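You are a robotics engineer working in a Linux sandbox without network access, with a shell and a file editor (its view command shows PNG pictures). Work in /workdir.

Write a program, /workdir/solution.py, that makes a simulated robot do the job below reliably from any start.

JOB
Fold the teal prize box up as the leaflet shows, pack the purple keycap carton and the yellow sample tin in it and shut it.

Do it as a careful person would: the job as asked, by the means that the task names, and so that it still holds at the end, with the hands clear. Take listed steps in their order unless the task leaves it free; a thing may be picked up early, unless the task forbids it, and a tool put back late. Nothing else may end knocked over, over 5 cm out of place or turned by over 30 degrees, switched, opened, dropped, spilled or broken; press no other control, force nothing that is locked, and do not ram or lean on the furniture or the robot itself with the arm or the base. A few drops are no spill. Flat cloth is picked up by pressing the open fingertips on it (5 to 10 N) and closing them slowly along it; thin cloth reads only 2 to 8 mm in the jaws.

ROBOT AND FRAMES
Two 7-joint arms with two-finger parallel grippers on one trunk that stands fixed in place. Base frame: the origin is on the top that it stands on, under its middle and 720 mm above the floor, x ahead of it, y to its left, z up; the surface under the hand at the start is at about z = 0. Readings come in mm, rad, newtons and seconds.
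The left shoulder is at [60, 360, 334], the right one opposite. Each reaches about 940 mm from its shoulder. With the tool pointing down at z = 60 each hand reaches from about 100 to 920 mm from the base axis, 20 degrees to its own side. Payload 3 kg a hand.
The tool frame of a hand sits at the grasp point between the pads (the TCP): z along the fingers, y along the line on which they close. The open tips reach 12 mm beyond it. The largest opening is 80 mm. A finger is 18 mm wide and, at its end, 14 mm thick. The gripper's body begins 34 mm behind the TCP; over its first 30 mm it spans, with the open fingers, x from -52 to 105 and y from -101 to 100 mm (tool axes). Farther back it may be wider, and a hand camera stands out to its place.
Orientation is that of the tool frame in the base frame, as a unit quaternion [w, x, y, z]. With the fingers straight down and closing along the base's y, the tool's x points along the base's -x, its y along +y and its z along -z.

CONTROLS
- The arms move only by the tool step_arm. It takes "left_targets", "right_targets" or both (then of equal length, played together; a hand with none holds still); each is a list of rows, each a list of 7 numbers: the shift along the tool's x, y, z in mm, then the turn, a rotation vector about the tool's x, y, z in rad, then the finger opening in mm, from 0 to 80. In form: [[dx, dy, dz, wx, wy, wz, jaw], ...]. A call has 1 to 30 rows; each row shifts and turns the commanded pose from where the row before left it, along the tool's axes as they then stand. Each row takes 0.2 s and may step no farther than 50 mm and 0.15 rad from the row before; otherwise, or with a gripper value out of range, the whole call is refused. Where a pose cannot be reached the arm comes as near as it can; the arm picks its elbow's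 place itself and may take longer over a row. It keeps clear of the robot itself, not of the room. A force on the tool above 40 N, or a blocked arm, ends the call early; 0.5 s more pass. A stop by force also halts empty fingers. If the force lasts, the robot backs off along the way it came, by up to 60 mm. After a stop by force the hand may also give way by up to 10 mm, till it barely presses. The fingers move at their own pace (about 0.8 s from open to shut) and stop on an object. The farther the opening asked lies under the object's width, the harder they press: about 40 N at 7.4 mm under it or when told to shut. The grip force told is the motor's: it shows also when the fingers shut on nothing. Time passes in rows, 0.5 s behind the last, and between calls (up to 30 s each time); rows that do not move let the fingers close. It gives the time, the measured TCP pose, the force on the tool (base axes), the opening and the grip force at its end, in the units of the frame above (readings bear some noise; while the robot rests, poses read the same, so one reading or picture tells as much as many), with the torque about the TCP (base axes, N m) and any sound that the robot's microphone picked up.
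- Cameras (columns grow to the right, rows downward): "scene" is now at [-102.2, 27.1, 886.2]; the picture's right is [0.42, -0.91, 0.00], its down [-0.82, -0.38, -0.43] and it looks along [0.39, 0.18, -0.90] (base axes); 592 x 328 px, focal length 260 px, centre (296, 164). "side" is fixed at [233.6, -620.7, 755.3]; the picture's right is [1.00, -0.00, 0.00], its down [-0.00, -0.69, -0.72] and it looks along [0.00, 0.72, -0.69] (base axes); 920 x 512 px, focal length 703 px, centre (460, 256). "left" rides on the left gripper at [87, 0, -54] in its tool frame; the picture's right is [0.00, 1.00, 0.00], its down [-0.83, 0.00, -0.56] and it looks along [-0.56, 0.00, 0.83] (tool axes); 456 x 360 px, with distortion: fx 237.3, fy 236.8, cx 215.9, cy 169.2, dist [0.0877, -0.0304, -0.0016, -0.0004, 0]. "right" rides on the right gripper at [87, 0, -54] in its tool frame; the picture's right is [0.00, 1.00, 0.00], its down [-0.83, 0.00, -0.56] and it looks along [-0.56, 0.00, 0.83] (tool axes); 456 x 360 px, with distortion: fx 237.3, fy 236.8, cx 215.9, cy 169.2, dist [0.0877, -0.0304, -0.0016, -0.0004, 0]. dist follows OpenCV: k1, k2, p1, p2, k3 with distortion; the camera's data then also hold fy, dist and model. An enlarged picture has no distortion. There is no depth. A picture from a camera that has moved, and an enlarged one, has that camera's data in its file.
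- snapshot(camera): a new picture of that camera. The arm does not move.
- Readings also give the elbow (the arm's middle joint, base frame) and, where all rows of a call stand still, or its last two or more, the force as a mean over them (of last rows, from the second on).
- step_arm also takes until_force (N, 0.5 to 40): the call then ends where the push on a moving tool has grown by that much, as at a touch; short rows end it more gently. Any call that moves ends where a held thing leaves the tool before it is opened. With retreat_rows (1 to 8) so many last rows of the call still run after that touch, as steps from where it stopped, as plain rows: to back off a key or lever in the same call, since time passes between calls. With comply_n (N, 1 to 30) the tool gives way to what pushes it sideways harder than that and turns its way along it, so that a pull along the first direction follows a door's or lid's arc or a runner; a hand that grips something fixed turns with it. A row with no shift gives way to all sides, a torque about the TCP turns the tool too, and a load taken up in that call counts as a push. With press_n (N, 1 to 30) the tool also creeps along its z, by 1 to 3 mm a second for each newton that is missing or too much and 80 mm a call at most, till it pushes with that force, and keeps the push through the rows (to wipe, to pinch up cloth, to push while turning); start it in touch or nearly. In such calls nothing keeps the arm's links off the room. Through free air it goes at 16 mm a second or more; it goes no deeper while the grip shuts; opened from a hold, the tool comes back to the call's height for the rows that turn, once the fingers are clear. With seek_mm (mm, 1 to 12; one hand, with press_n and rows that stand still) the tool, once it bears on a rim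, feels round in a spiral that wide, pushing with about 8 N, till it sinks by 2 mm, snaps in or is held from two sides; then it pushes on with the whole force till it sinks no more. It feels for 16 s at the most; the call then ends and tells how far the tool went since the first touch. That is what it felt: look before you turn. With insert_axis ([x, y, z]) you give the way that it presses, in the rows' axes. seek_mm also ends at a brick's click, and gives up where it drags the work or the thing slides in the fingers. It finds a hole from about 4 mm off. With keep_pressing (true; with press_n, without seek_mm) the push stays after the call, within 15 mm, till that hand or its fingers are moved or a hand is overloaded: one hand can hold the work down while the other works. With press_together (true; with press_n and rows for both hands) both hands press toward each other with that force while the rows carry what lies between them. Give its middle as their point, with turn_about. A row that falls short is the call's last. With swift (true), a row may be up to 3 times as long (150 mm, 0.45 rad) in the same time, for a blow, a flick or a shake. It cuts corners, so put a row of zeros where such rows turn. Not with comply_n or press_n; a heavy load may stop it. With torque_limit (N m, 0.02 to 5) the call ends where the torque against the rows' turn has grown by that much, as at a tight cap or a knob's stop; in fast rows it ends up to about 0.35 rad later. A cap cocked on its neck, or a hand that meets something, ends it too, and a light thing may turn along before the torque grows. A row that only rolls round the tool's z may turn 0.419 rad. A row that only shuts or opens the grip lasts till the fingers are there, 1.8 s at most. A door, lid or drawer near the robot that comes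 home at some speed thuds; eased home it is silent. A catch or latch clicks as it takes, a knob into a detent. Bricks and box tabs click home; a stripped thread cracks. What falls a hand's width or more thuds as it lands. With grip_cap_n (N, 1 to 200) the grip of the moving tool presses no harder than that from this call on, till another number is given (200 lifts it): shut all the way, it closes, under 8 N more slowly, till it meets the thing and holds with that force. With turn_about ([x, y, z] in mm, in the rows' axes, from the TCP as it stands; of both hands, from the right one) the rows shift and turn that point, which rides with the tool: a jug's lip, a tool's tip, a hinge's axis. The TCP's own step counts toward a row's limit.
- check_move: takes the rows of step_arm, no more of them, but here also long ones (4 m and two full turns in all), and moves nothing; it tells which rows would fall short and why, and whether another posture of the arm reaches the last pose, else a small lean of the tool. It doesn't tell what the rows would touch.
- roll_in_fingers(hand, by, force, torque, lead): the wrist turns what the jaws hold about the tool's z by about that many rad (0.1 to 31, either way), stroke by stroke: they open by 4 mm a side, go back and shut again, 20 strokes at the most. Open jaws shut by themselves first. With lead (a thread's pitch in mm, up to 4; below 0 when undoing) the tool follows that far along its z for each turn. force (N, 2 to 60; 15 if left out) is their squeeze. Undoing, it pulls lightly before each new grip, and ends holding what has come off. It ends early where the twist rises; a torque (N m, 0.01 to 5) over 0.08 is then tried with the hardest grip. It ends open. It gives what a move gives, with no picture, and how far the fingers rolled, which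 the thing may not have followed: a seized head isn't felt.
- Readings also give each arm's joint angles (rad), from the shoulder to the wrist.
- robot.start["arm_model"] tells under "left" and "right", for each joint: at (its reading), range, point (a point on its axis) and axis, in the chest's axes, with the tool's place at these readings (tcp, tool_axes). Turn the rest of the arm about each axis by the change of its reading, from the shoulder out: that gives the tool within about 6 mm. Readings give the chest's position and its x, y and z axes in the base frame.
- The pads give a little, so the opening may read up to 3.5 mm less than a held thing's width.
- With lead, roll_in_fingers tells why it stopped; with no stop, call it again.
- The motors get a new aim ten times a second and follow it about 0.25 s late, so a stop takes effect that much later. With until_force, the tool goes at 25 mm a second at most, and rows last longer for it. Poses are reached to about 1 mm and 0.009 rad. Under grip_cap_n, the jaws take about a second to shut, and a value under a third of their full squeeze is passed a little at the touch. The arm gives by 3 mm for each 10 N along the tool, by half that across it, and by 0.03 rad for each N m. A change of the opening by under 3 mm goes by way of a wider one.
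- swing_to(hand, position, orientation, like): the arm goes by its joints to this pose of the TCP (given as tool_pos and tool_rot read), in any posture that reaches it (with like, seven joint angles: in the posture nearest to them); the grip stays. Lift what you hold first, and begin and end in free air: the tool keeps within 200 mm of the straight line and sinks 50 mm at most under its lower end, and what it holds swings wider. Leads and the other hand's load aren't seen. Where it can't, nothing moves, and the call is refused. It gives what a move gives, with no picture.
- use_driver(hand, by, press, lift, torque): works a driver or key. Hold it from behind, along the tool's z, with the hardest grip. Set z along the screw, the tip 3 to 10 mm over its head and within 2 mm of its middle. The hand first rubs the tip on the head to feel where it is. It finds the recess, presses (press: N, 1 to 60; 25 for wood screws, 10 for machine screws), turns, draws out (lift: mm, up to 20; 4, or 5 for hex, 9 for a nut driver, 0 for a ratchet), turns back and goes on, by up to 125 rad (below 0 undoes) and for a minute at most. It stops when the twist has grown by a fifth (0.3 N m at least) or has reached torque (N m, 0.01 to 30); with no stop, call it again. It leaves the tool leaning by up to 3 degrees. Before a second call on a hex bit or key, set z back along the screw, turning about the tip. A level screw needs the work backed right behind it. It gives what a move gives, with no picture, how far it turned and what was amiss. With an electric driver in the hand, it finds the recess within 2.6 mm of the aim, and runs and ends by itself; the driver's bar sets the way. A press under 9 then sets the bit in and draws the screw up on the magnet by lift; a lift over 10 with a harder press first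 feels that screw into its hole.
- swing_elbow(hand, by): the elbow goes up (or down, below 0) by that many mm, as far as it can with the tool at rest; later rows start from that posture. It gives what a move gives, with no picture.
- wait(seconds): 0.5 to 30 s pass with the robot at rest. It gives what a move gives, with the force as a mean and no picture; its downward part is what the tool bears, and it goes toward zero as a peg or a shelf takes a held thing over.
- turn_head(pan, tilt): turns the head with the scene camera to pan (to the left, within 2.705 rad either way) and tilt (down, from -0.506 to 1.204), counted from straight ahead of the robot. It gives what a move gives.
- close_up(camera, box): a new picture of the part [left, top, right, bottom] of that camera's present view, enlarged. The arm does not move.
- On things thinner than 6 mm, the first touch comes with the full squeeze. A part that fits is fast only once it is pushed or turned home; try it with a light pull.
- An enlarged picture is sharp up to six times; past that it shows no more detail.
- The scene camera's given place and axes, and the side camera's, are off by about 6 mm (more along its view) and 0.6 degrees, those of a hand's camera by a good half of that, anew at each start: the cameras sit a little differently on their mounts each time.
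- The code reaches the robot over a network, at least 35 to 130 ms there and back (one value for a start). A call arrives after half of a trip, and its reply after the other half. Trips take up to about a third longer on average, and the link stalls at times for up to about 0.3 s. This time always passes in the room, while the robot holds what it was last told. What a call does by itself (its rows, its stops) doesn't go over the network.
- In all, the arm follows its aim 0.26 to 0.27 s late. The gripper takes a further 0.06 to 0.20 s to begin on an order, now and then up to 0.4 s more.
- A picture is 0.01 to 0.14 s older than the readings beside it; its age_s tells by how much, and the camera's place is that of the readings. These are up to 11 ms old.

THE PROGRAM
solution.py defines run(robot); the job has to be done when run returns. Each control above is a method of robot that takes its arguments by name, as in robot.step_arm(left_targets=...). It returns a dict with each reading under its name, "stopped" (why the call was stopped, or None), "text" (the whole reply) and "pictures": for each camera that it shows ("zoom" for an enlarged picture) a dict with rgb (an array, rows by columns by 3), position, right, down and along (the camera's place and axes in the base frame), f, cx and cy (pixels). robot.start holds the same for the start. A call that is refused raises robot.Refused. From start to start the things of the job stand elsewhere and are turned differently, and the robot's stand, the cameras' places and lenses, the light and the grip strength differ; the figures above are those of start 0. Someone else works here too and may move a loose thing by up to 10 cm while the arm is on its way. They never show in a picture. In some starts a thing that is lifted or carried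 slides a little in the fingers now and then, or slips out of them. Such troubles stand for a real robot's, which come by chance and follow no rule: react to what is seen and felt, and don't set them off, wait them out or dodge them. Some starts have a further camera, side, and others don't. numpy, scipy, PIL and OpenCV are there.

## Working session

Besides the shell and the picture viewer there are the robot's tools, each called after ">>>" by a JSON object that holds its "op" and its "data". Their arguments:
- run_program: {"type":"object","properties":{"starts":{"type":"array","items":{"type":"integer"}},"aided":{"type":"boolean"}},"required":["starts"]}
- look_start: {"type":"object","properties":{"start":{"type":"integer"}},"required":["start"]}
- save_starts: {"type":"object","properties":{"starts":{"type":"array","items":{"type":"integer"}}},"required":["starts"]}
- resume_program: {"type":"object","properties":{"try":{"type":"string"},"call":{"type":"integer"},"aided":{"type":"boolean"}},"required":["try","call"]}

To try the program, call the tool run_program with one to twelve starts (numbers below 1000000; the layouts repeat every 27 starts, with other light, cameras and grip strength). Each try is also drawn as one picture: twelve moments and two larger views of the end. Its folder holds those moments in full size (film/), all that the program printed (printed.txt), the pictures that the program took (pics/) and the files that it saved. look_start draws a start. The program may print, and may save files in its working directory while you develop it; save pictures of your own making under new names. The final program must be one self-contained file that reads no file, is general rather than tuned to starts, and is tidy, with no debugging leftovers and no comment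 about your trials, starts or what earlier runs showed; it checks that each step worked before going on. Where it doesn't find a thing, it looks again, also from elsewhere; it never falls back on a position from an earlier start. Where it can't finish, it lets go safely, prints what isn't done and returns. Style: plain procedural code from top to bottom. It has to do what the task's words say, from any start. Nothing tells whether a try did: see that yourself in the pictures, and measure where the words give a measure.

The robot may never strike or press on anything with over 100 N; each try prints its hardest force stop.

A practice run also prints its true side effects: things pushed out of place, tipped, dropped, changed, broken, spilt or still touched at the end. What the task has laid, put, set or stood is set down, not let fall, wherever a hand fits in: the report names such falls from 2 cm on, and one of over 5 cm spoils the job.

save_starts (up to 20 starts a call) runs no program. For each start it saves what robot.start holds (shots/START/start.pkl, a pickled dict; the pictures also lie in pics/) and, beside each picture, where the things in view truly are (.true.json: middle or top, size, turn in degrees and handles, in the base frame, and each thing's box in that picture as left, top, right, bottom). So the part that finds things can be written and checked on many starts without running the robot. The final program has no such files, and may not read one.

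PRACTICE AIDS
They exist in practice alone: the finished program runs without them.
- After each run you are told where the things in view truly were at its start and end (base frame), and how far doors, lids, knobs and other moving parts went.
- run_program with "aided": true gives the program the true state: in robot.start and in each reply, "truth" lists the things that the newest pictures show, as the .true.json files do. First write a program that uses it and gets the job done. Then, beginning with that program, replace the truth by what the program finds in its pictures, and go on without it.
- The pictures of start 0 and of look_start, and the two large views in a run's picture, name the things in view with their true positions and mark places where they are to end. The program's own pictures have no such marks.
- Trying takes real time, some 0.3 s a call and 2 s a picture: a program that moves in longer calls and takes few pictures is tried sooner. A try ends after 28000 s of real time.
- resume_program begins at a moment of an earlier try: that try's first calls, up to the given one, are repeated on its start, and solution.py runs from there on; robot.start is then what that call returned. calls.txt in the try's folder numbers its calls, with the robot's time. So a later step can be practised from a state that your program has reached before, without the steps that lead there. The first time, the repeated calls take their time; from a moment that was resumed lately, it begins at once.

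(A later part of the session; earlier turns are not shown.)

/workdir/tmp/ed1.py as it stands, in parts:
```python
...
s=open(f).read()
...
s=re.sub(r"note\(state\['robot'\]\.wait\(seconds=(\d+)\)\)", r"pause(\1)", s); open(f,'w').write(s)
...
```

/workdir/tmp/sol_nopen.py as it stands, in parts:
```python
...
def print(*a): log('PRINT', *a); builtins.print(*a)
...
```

View /workdir/runs/086_start104/film.png

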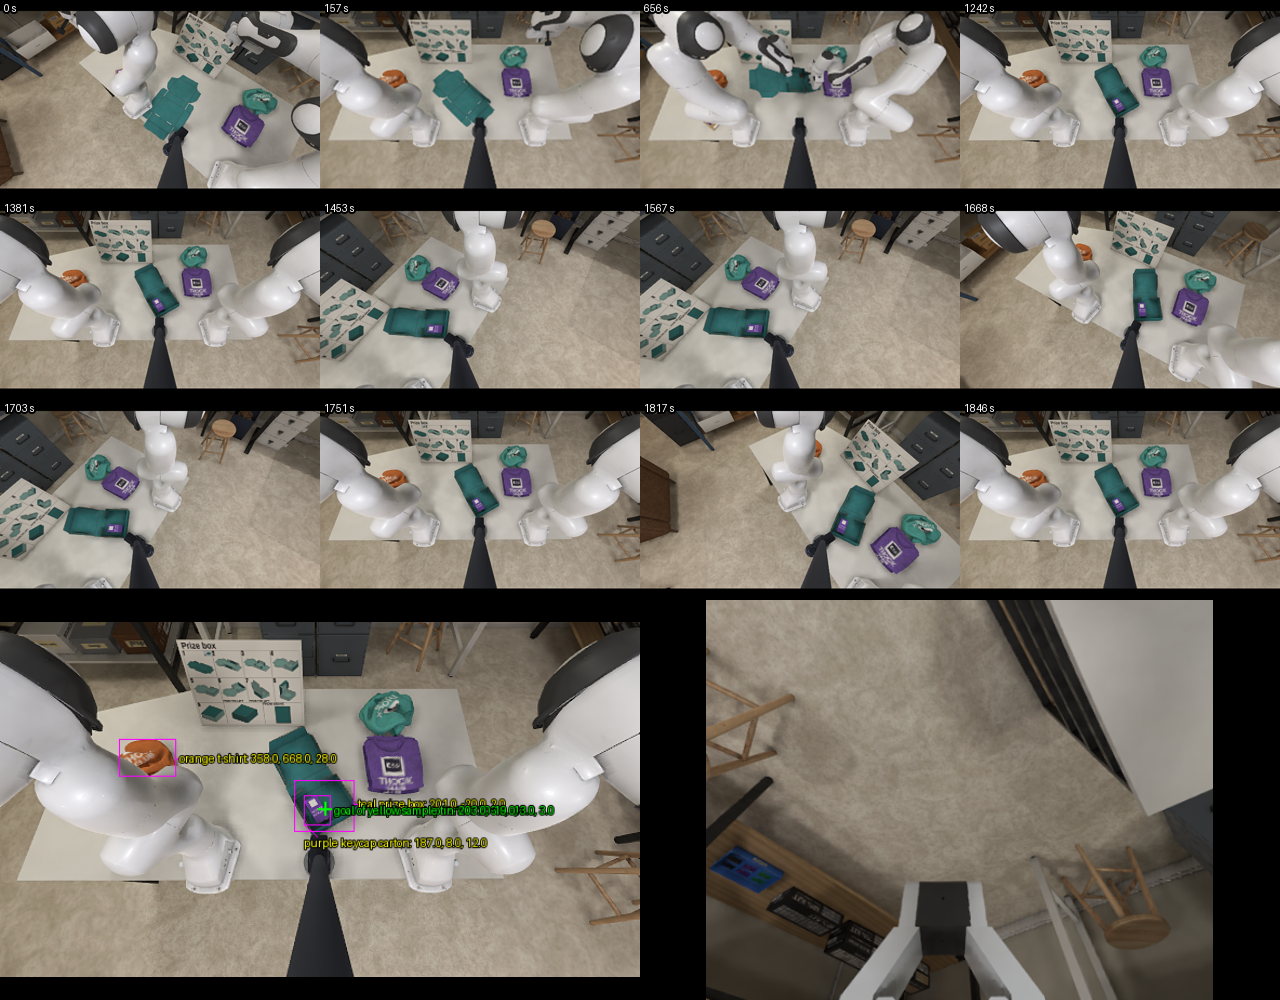

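```bash
cd /workdir; grep -n -B3 -A28 "held thing left the tool" runs/086_start104/full.txt | grep -E "t:|left_tool_pos|stopped|heard|left_joint|opening" | head -20; grep -E "^(t:|left_tool_pos|heard)" runs/086_start104/full.txt | awk '/^t:/{t=$2} t>1226 && t<1243' | paste -s | sed 's/t: /\nt: /g'; python3 - <<'EOF'
import cv2,numpy as np,glob
f=sorted(glob.glob('/workdir/runs/086_start104/pics/*.png'),key=lambda s:int(s.split('/')[-1].split('_')[0]))
f=[x for x in f if not x.split('/')[-1].startswith('000')]
sel=f[98:126]
ims=[]
for p in sel:
    im=cv2.imread(p); b,g,r=np.moveaxis(im.astype(float),-1,0); br=im.max(-1)+12.
    y=np.minimum(g-b-.40*br,g-r+.27*br)>0
    print(p.split('/')[-1],y.sum(),end='; ')
    im=cv2.resize(im,(380,300)); cv2.putText(im,p.split('/')[-1],(4,14),0,.5,(0,0,255)); ims.append(im)
ims=[i for i,p in zip(ims,sel) if 'right' not in p][:16]
ims+= [ims[0]*0]*(16-len(ims))
cv2.imwrite('/workdir/tmp/m.png',np.vstack([np.hstack(ims[i:i+4]) for i in (0,4,8,12)]))
EOF
```

```text
12568-head pan, tilt: [0.0, 1.199]
12569-heard: thud
12570:stopped (left hand): the held thing left the tool; the commanded pose is now the measured one 
12572-t: 1238.4
12573-left_tool_pos: [-110.5, 698.1, 321.1]
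12574-left_tool_rot: [-0.33, -0.578, 0.689, -0.289]
12577-left_opening: 0.4
12579-left_joint angles: [-1.065, 0.042, -0.782, 2.103, -0.328, 1.848, -0.412]
12582-right_tool_rot: [-0.001, 0.32, 0.947, 0.002]
12585-right_opening: 0.0
12591-head pan, tilt: [0.0, 1.199] 
12593-t: 1241.2
12594-left_tool_pos: [248.0, 781.3, 406.9]
12595-left_tool_rot: [-0.003, -0.32, 0.947, -0.003]
12598-left_opening: 0.4

t: 1226.4	left_tool_pos: [164.3, 584.1, 27.4]	
t: 1228.1	left_tool_pos: [164.7, 584.4, 89.5]	
t: 1229.9	left_tool_pos: [164.7, 584.4, 89.3]	
t: 1231.2	left_tool_pos: [132.9, 555.2, 113.1]	
t: 1232.8	left_tool_pos: [108.8, 538.9, 124.7]	
t: 1234.9	left_tool_pos: [57.2, 620.0, 175.8]	
t: 1237.2	left_tool_pos: [-110.7, 698.1, 321.3]	heard: thud	
t: 1238.4	left_tool_pos: [-110.5, 698.1, 321.1]	
t: 1241.2	left_tool_pos: [248.0, 781.3, 406.9]	
t: 1242.8	left_tool_pos: [247.9, 781.3, 406.9]
720_left.png 0; 723_zoom.png 0; 724_scene.png 0; 728_scene.png 0; 730_left.png 0; 732_left.png 0; 734_left.png 0; 739_right.png 0; 741_right.png 0; 743_right.png 0; 750_scene.png 0; 752_scene.png 0; 754_scene.png 0; 756_left.png 0; 758_left.png 0; 760_left.png 0; 765_right.png 0; 767_right.png 0; 769_right.png 0; 773_scene.png 0; 775_scene.png 0; 777_scene.png 0; 779_left.png 0; 781_left.png 0; 783_left.png 0; 786_right.png 0; 788_right.png 0; 790_right.png 0; 
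```

View /workdir/tmp/m.png

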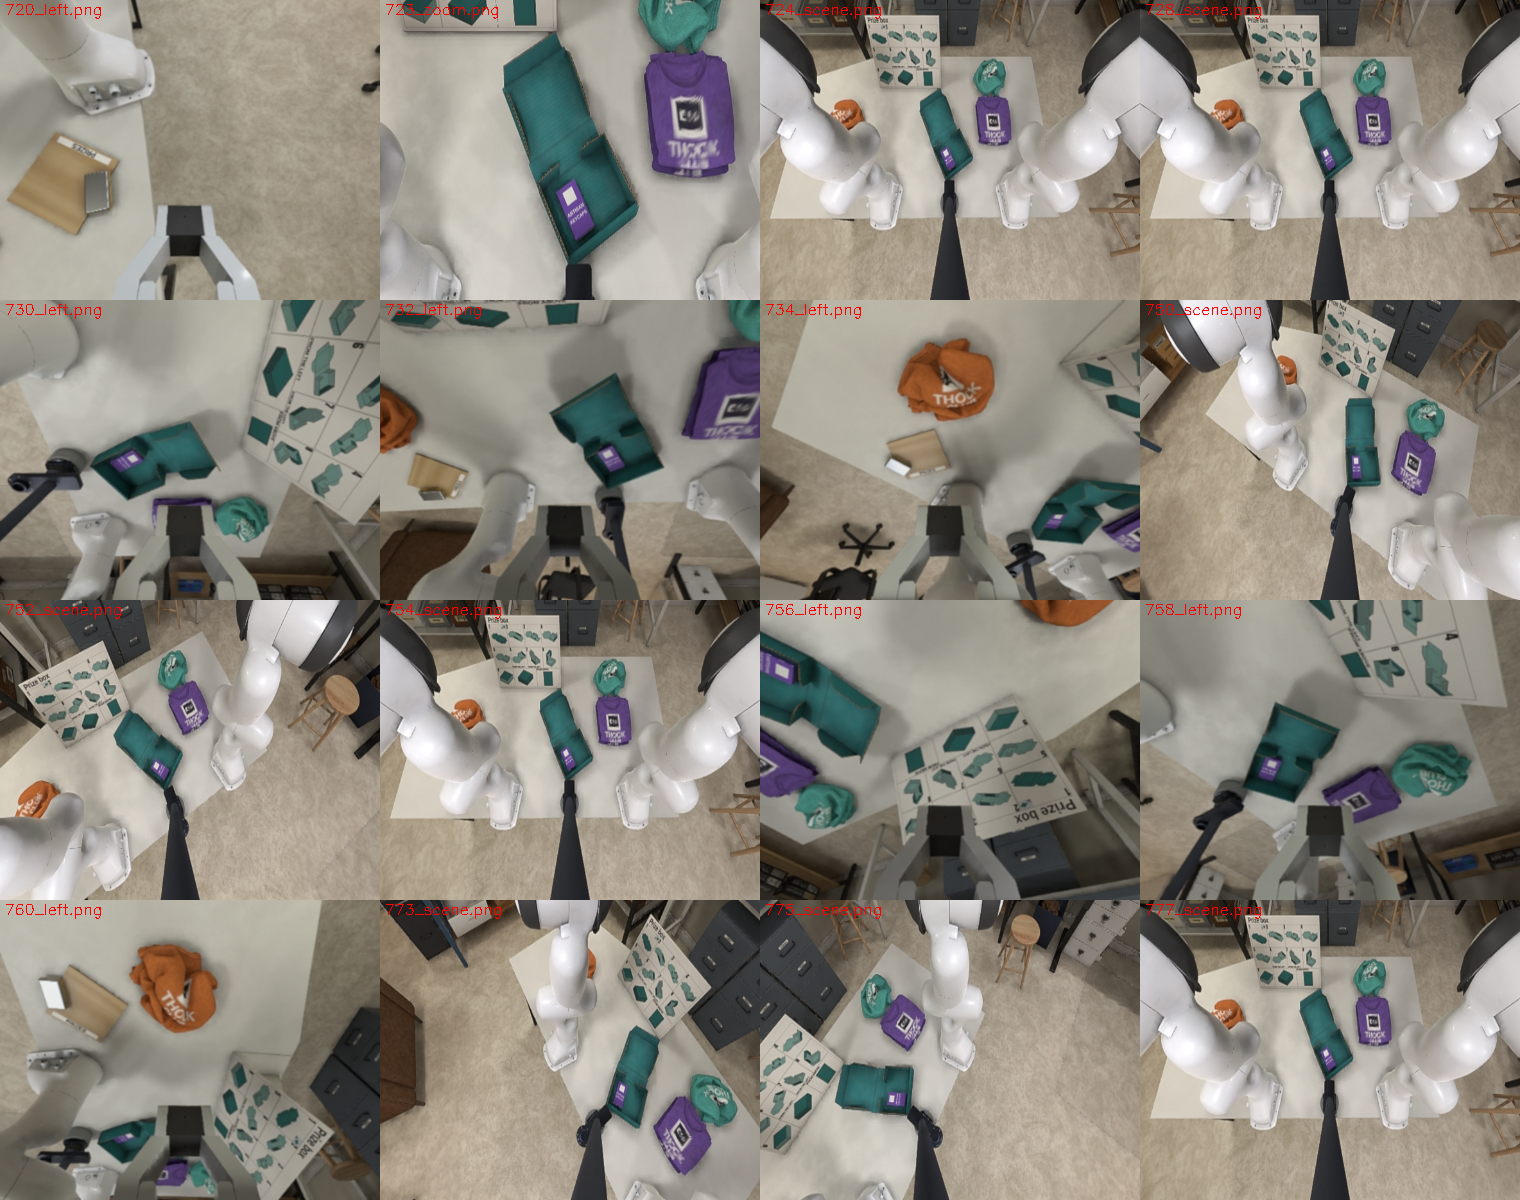

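```bash
cd /workdir; cat > tmp/ends.py <<'EOF'
import cv2,numpy as np,glob,sys
ims=[]
for d in sorted(glob.glob(f'/workdir/runs/{sys.argv[1]}_*')):
    f=sorted(glob.glob(d+'/pics/*.png'),key=lambda s:int(s.split('/')[-1].split('_')[0]))
    z=[x for x in f if 'zoom' in x][-1]; i=f.index(z)
    row=[cv2.resize(cv2.imread(p),(250,200),interpolation=cv2.INTER_AREA) for p in (f[i-2],f[i-1],z)]
    im=np.hstack(row); cv2.putText(im,d.split('start')[1],(4,18),0,.7,(0,0,255),2); ims.append(im)
ims+=[ims[0]*0]*(len(ims)%2)
cv2.imwrite('/workdir/tmp/m.png',np.vstack([np.hstack(ims[i:i+2]) for i in range(0,len(ims),2)]))
EOF
python3 tmp/ends.py 086; for r in runs/086_*; do echo -n "$(basename $r) "; grep -E "> pressed -?[0-9]" $r/log.txt | tr -d '\n'; echo -n " lidplans $(grep -cE '^PLAN lid -?[0-9]' $r/log.txt) noroute $(grep -c NOROUTE $r/log.txt) refused $(grep -c REFUSED $r/log.txt) left-tool $(grep -c 'left the tool' $r/log.txt) thud $(grep -c 'thud' $r/full.txt) "; grep ^PLAN $r/log.txt | sed -E 's/^PLAN ([a-z ]+) -?[0-9]+ t.*/\1/' | sort | uniq -c | awk '$1>1' | tr -s ' ' | tr '\n' ';'; echo; done
```

```text
086_start100     > pressed -7.0   lidplans 1 noroute 0 refused 0 left-tool 0 thud 0  2 lid flap; 2 purple keycap carton; 2 yellow sample tin;
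086_start102     > pressed -6.8   lidplans 1 noroute 6 refused 1 left-tool 0 thud 0 
086_start104  lidplans 0 noroute 2 refused 0 left-tool 1 thud 1  3 yellow sample tin;
086_start106     > pressed -6.6   lidplans 1 noroute 0 refused 1 left-tool 0 thud 0  2 purple keycap carton;
086_start108     > pressed -6.8   lidplans 1 noroute 0 refused 0 left-tool 0 thud 0 
086_start110     > pressed -6.4   lidplans 1 noroute 0 refused 0 left-tool 0 thud 0 
086_start112     > pressed -6.7   lidplans 1 noroute 0 refused 0 left-tool 0 thud 0 
086_start114     > pressed -6.5   lidplans 1 noroute 0 refused 0 left-tool 0 thud 0 
086_start116     > pressed -6.7   lidplans 1 noroute 1 refused 0 left-tool 0 thud 0  2 purple keycap carton;
086_start118     > pressed -7.0   lidplans 1 noroute 0 refused 0 left-tool 1 thud 0 
086_start120     > pressed -6.8   lidplans 1 noroute 2 refused 0 left-tool 0 thud 0 
086_start122     > pressed -6.8   lidplans 1 noroute 0 refused 0 left-tool 0 thud 0 
```

View /workdir/tmp/m.png

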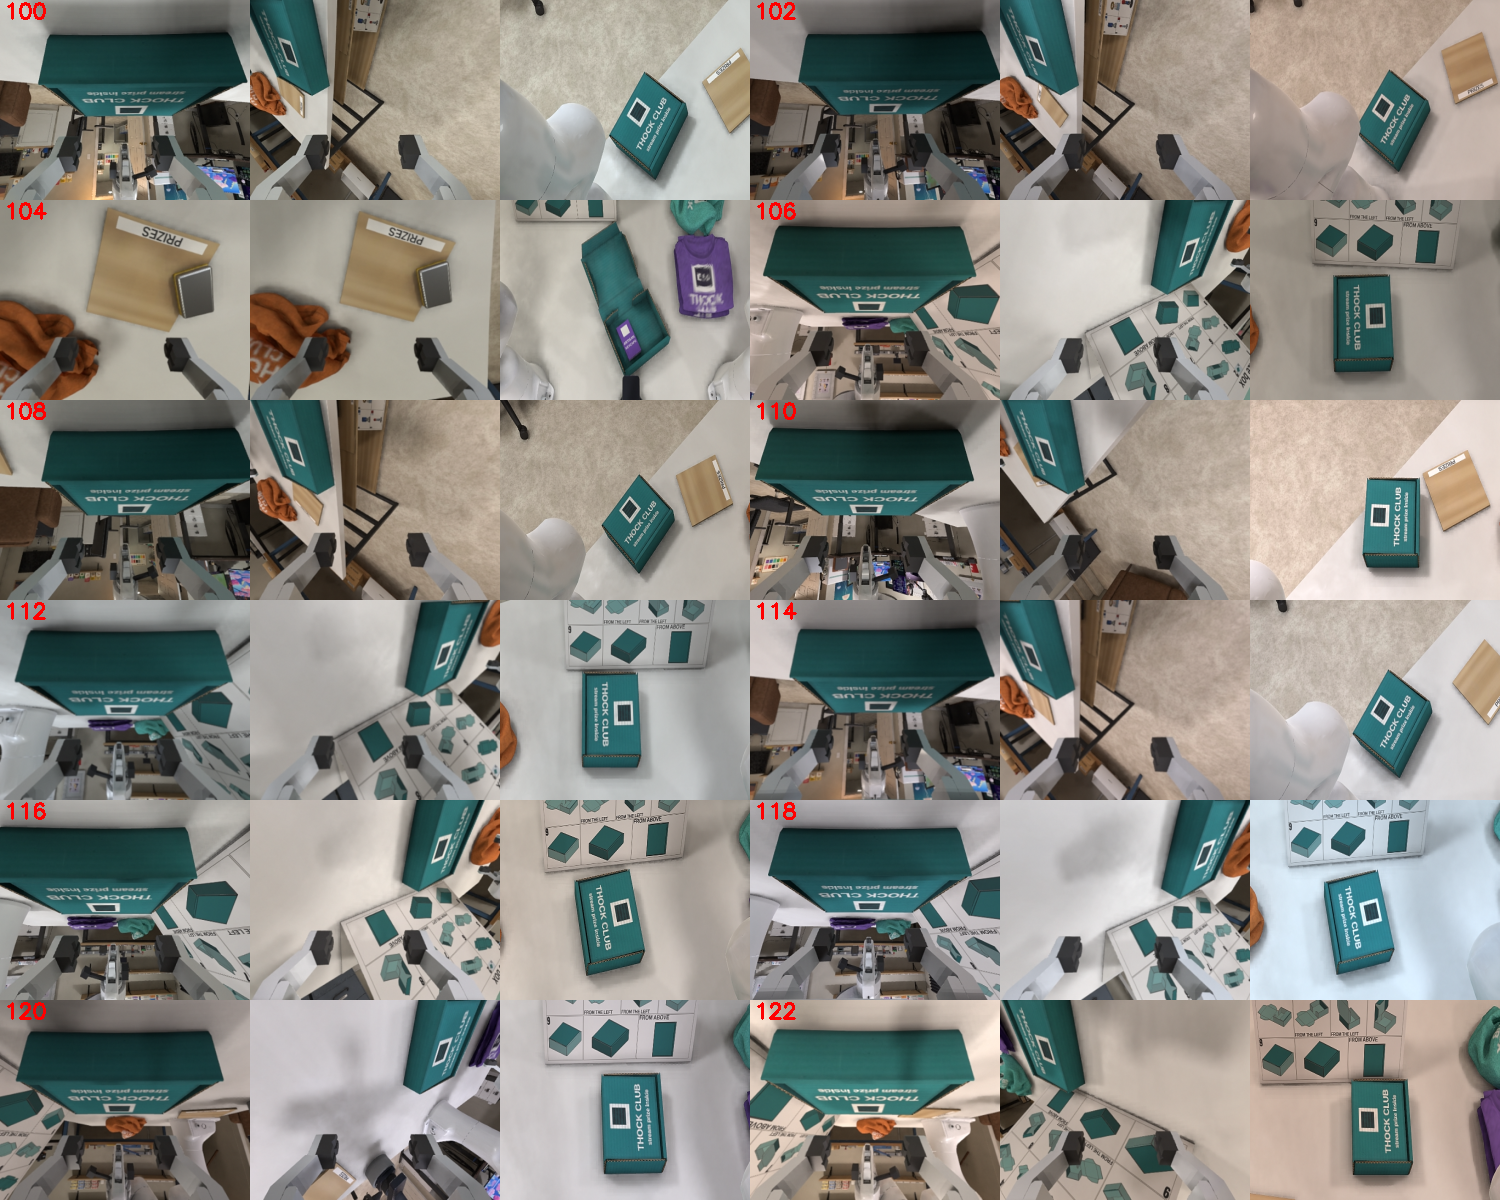

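```bash
cd /workdir && cp -r src tmp/src_ctx17a && wc -l src/* && cat fin.sh mk.sh
```

```text
   137 src/a_kin.py
    70 src/b_box.py
   161 src/c_move.py
   240 src/d2_see.py
   235 src/d3_room.py
   260 src/d_plan.py
    59 src/dbg.py
   393 src/e_steps.py
   441 src/f_do.py
   232 src/g_run.py
    23 src/truth_room.py
    85 src/x_common.py
    29 src/x_exp.py
    23 src/x_jam.py
     6 src/x_mix.py
    36 src/x_roll.py
     1 src/x_sab.py
     1 src/x_sab2.py
  2432 total
#!/bin/sh
# final build, without the debugging layer
cd /workdir/src; cat a_kin.py b_box.py c_move.py d_plan.py d2_see.py d3_room.py e_steps.py f_do.py g_run.py | grep -v '#D$' > ${1:-../solution.py}; python3 -m py_compile ${1:-../solution.py}
#!/bin/sh
cd /workdir/src; cat a_kin.py b_box.py c_move.py d_plan.py d2_see.py d3_room.py e_steps.py f_do.py g_run.py dbg.py $1 > ../solution.py; python3 -m py_compile ../solution.py
```

```bash
cd /workdir && cat src/d2_see.py
```

```text
# ---------------------------------------------------------------- pictures

CAMERAS = ('scene', 'left', 'right')
SHOT_AXES = ('right', 'down', 'along')
MOUNT_DOUBT = np.array([[4., 4., 6., 0.007, 0.007, 0.007], [2.3, 2.3, 3.5, 0.004, 0.004, 0.004], [2.3, 2.3, 3.5, 0.004, 0.004, 0.004]])
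STAND = np.array([(x, side * 360, z, r) for side in (1, -1) for x, z, r in (
    (-25, 0, 112), (55, 0, 100), (30, 70, 92), (60, 140, 82), (60, 210, 82), (60, 270, 90), (60, 334, 100))] + [
    (min(5, 26 - 0.2 * z), 0, z, 54 if z < 160 else 30 - z / 100) for z in range(0, 740, 20)], float)


def robot_balls(camera):
    """Balls that cover what a camera may see of the robot."""
    balls = [STAND]
    for hand in HANDS:
        p, R, centres, _ = chain(hand, joints(hand))
        balls.append(np.column_stack([centres, RADII + 12])[:FIRST_WRIST if hand == camera else None])
        half = reading(hand, 'opening') / 2
        fingers = np.array([(0, side * y, z, r) for side in (1, -1) for y, z, r in (
            (half + 7, 4, 15), (half + 8, -7, 16), (half + 13, -19, 19), (half + 18, -32, 23), (20, -58, 36), (65, -58, 36))])
        balls.append(np.column_stack([p + fingers[:, :3] @ R.T, fingers[:, 3]]))
        if hand not in free_hands():
            grip, axes = state['held']['keys'][1]
            balls.append([(*(p + R @ axes.T @ ([0, v, 15] - grip)), 34) for v in (-40, -20, 0, 20, 40)])
    return np.concatenate(balls)


def mounted(view, mounts):
    """The view with its camera's place corrected for the way that the camera sits on its mount."""
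    (origin, axes), mount = view['told'], mounts[view['camera']]
    return dict(view, origin=origin + axes @ mount[:3], axes=axes @ Rotation.from_rotvec(mount[3:]).as_matrix())


def view_of(camera, reply):
    """A picture without distortion, with its camera's data and a mask of where nothing is in the way."""
    shot = next(iter(reply['pictures'].values()))
    focal, centre = np.array([shot['f'], shot.get('fy', shot['f'])]), np.array([shot['cx'], shot['cy']])
    image = np.dstack([shot['rgb'], np.ones(shot['rgb'].shape[:2])]).astype('f4')
    if 'dist' in shot:
        image = cv2.undistort(image, np.array([[focal[0], 0, centre[0]], [0, focal[1], centre[1]], [0, 0, 1]]), np.array(shot['dist']))
    view = {'camera': CAMERAS.index(camera), 'told': (np.array(shot['position']), np.array([shot[name] for name in SHOT_AXES]).T),
            'focal': focal, 'centre': centre - 0.5, 'rgb': image[..., :3],
            'clear': ndimage.binary_erosion(image[..., 3] > 0.99, iterations=2)}
    view = mounted(view, state['mounts'])
    pixels = np.stack(np.meshgrid(np.arange(1.5, image.shape[1], 4), np.arange(1.5, image.shape[0], 4)), -1)
    rays = np.dstack([(pixels - centre) / focal, np.ones(pixels.shape[:2])]) @ view['axes'].T
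    view['rays'] = rays / np.linalg.norm(rays, axis=-1, keepdims=True)
    balls = robot_balls(camera) - np.append(view['origin'], 0)
    reach = np.sqrt(np.maximum((balls[:, :3] ** 2).sum(1) - balls[:, 3] ** 2, 1))
    hide(view, (view['rays'] @ (balls[:, :3] / reach[:, None]).T).max(-1) > 1)
    hide_tall_things(view)
    return add_colours(view)


def hide(view, rays):
    view['clear'] &= ~np.kron(rays, np.ones((4, 4), bool))


def hide_tall_things(view):
    levels = np.arange(5, min(view['origin'][2], 275), 15)
    steps = (levels - view['origin'][2])[:, None, None, None] / np.minimum(view['rays'][..., 2:], -0.01)
    under = lookup(ndimage.maximum_filter(state['heights'], 3), view['origin'] + steps * view['rays'])
    hide(view, (under > np.maximum(levels, 35)[:, None, None]).any(0))


def add_colours(view):
    """Maps that are above zero where the picture shows a colour."""
    rgb = view['rgb'] / state['whites'][view['camera']]
    r, g, b = np.moveaxis(rgb, -1, 0)
    bright = rgb.max(-1) + 12
    view['teal'] = (np.minimum(g, b) - r) / bright - 0.23
    view['pale'] = view['teal'] + 0.14
    view['purple'] = np.minimum(b - g - 0.11 * bright, r - g - 0.025 * bright) / bright
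    view['yellow'] = np.minimum(g - b - 0.34 * bright, g - r + 0.23 * bright) / bright
    view['vivid'] = np.minimum(np.ptp(rgb, axis=-1) / bright - 0.36, bright / 100 - 0.4)
    view['plain'] = np.minimum(0.05 - np.ptp(cv2.blur(rgb, (5, 5)), axis=-1) / bright, bright / 100 - 0.7)
    return view


def project(view, points):
    """Pixels of points, and the size of a pixel at each."""
    local = (points - view['origin']) @ view['axes']
    depth = np.maximum(local[..., 2:], 1)
    return view['centre'] + view['focal'] * local[..., :2] / depth, depth[..., 0] / view['focal'][0]


def at_pixels(image, pixels):
    column, row = (np.clip(pixels[..., i] + 0.5, 0, image.shape[1 - i] - 1).astype(int) for i in (0, 1))
    return image[row, column]


def votes(views, colour, points):
    """For each view and point: 1 where it shows the colour, -1 where it shows something else, 0 where it shows nothing."""
    return np.array([at_pixels(np.where(view[colour] > 0, 1, -1).astype('i1') * view['clear'], project(view, points)[0])
                     for view in views])


def poses_around(pose, reach, step, swing, turn):
    shifts, turns = np.arange(-reach, reach + step / 2, step), np.radians(np.arange(-swing, swing + turn / 2, turn))
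    return pose + np.stack(np.meshgrid(shifts, shifts, turns), -1).reshape(-1, 3)


def best_match(views, colour, inside, outside, poses, pass_mark=0.):
    """The pose at which the inside points show a colour and the outside points do not, and its score.

    Each view adds up to 1 to the score, less the pass mark.
    """
    points = np.vstack([inside, outside])
    weights = np.concatenate([np.full(len(part), sign * 0.5 / max(len(part), 1)) for sign, part in ((1, inside), (-1, outside))])
    scores = []
    for part in np.array_split(poses, len(poses) // 2000 + 1):
        seen = votes(views, colour, placed(part, points))
        scores.extend(seen.sum(0) @ weights - pass_mark * np.abs(seen).sum(0) @ np.abs(weights))
    best = poses[np.array(scores) >= max(scores) - 1e-6]
    return best[pose_distance(best, best.mean(0)).argmin()], max(scores)


# ---------------------------------------------------------------- seeing the box

RIM = np.concatenate([(part['rim'] + np.roll(part['rim'], -1, 0)) / 2 for part in PANELS.values()])
RIM_WAY = np.concatenate([np.roll(part['rim'], -1, 0) - part['rim'] for part in PANELS.values()]) / 14
RIM_PANEL = np.concatenate([[name] * len(part['rim']) for name, part in PANELS.items()])


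def folded(points, pose, bends):
    """Points of the flat sheet, one for each point of its rim, put where they are on the folded box."""
    moved = np.empty_like(points)
    for name, (R, t) in panel_frames(bends).items():
        moved[..., RIM_PANEL == name, :] = points[..., RIM_PANEL == name, :] @ R.T + t
    return placed(pose, moved)


def silhouette(view, pose, bends):
    mask = np.zeros(view['clear'].shape, 'u1')
    for name, (R, t) in panel_frames(bends).items():
        rim = PANELS[name]['rim']
        pixels, size = project(view, placed(pose, np.vstack([rim - 1.5 * UP, rim + 1.5 * UP]) @ R.T + t))
        pixels = pixels[size > 0.1]
        if len(pixels):
            cv2.fillConvexPoly(mask, cv2.convexHull(np.round(pixels * 16).astype('i4')), 1, shift=4)
    return mask > 0


def find_edges(view, pose, bends, reach):
    """For the rim points on the box's outline in a view: which they are, the way outward, and where along it the teal ends."""
    (pixels, ahead, face), (size, _, _) = project(view, folded(np.stack([RIM, RIM + RIM_WAY, RIM + 1.5 * UP]), pose, bends))
    outward = (ahead - pixels) @ [[0, 1], [-1, 0]]
    outward /= np.linalg.norm(outward, axis=1, keepdims=True) + 1e-9
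    mask = silhouette(view, pose, bends)
    probe = outward * np.maximum(2.2, 3 / size)[:, None]
    outward *= np.where(at_pixels(mask, pixels + probe), -1, 1)[:, None]
    chosen = np.nonzero(np.all([at_pixels(view['clear'], pixels + outward * (gap / size)[:, None]) for gap in (-4, 0, 4)] + [
        ~at_pixels(mask, pixels + outward * np.maximum(2.2, gap / size)[:, None]) for gap in (3, 6, 9)] + [size > 0.1], 0))[0]
    pixels, outward, size = pixels[chosen], outward[chosen], size[chosen]
    thickness = np.abs(((face[chosen] - pixels) * outward).sum(1))
    gaps = np.linspace(-reach, reach, 61)
    line = pixels[:, None] + outward[:, None] * (thickness[:, None] + gaps / size[:, None])[..., None]
    teal = ndimage.map_coordinates(view['teal'], [line[..., 1], line[..., 0]], order=1)
    ends = (teal[:, :-1] > 0) & (teal[:, 1:] <= 0) & at_pixels(view['clear'], line)[:, 1:]
    gap = np.where(ends, gaps[:-1] + (gaps[1] - gaps[0]) * teal[:, :-1] / np.maximum(teal[:, :-1] - teal[:, 1:], 1e-6), 99)
    gap = np.take_along_axis(gap, np.abs(gap).argmin(1)[:, None], 1)[:, 0]
    return {'chosen': chosen, 'outward': outward * size[:, None], 'gap': gap, 'noise': 2 + 1.2 * size}


def fit_box(views, pose, bends, doubt, calibrate=False):
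    """Fit the box's pose and folding angles, and the cameras' mounts if asked, to the box's outline in these views.

    The result also tells the share of the outline that was found where it should be, and the length of that outline.
    """
    names = [name for name in bends if bends[name]]
    first = np.concatenate([pose, [bends[name] for name in names], state['mounts'].ravel()])
    doubts = np.concatenate([[doubt, doubt, doubt / 150], [3.] * len(names), MOUNT_DOUBT.ravel() if calibrate else []])

    def unpacked(values):
        return {'pose': values[:3], 'bends': {**bends, **dict(zip(names, values[3:]))}, 'mounts': values[-18:].reshape(3, 6)}

    def outline(values, edges):
        fit = unpacked(values)
        points = folded(RIM, fit['pose'], fit['bends'])
        return np.concatenate([(project(mounted(view, fit['mounts']), points[edge['chosen']])[0] * edge['outward']).sum(1)
                               for view, edge in zip(views, edges)])

    values = first.copy()
    for reach in np.maximum(doubt * np.array([1, 0.8, 0.55, 0.33, 0, 0, 0]), 6):
        fit = unpacked(values)
        edges = [find_edges(mounted(view, fit['mounts']), fit['pose'], fit['bends'], reach) for view in views]
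        gap, noise = (np.concatenate([edge[key] for edge in edges]) for key in ('gap', 'noise'))
        weight = (gap < 99) / noise ** 2 / (1 + (4 * gap / reach) ** 2)
        now = outline(values, edges)
        slopes = 100 * np.array([outline(values + step, edges) - now for step in np.eye(len(doubts), len(first)) * doubts[:, None] / 100])
        drift = (values - first)[:len(doubts)] / doubts
        values[:len(doubts)] += doubts * np.linalg.solve(slopes * weight @ slopes.T + np.eye(len(doubts)), slopes @ (weight * gap) - drift)
    state['edges'] = edges  #D
    return dict(unpacked(values), share=(np.abs(gap) < 4).sum() / max(len(gap), 1), length=14 * len(gap))


def search_box(views, bends, poses):
    """The pose among these, or near one of them, that puts most of the box where the views show teal."""
    points = np.concatenate([(0.8 * part['rim'][::3] + 0.2 * part['rim'].mean(0)) @ R.T + t
                             for part, (R, t) in zip(PANELS.values(), panel_frames(bends).values())])
    pose = best_match(views, 'teal', points, points[:0], poses.reshape(-1, 3))[0]
    return best_match(views, 'teal', points, points[:0], poses_around(pose, 25, 5, 9, 3))[0]


def teal_areas(views, pose, shapes):
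    """For each set of folding angles, the area of the box that the views show teal, less the area that they show otherwise."""
    areas = np.zeros(len(shapes))
    for view in views:
        size = np.minimum((view['origin'][2] - 30) / np.maximum(-view['rays'][..., 2], 0.3) / view['focal'][0], 4)
        worth = np.where(view['teal'] > 0, 1, -1) * view['clear'] * np.kron(size ** 2, np.ones((4, 4)))
        areas += [worth[silhouette(view, pose, bends)].sum() for bends in shapes]
    return areas


def best_outcome(views, pose, bends, outcomes):
    """The change of folding angles that suits the views best; of equally good ones, the nearest to the first."""
    surprise = [6. * sum(abs(angle - (bends | outcomes[0]).get(name, 0)) for name, angle in outcome.items()) for outcome in outcomes]
    return outcomes[np.argmax(teal_areas(views, pose, [bends | outcome for outcome in outcomes]) - surprise)]


def is_shown(views, fit):
    """Whether the views tell the fitted folding angles from the former ones, if these differ much."""
    if max([abs(angle - state['bends'].get(name, 0)) for name, angle in fit['bends'].items()], default=0) < 12:
        return True
    former, fitted = teal_areas(views, fit['pose'], [state['bends'], fit['bends']])
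    log('    proof %.0f' % (fitted - former))  #D
    return fitted - former > 300


def balance_whites(views):
    """Take the grey of the table in front of the robot as each camera's white."""
    ground = CELLS[50:85, 65:115].reshape(-1, 3)
    for camera in range(3):
        colours = [at_pixels(view['rgb'], pixels)[at_pixels(view['clear'] & (view['vivid'] < -0.18), pixels)]
                   for view in views if view['camera'] == camera for pixels in project(view, ground)[:1]]
        white = np.median(np.concatenate([np.ones((1, 3)), *colours]), 0)
        state['whites'][camera] = white / white.mean()
    for view in views:
        add_colours(view)
```

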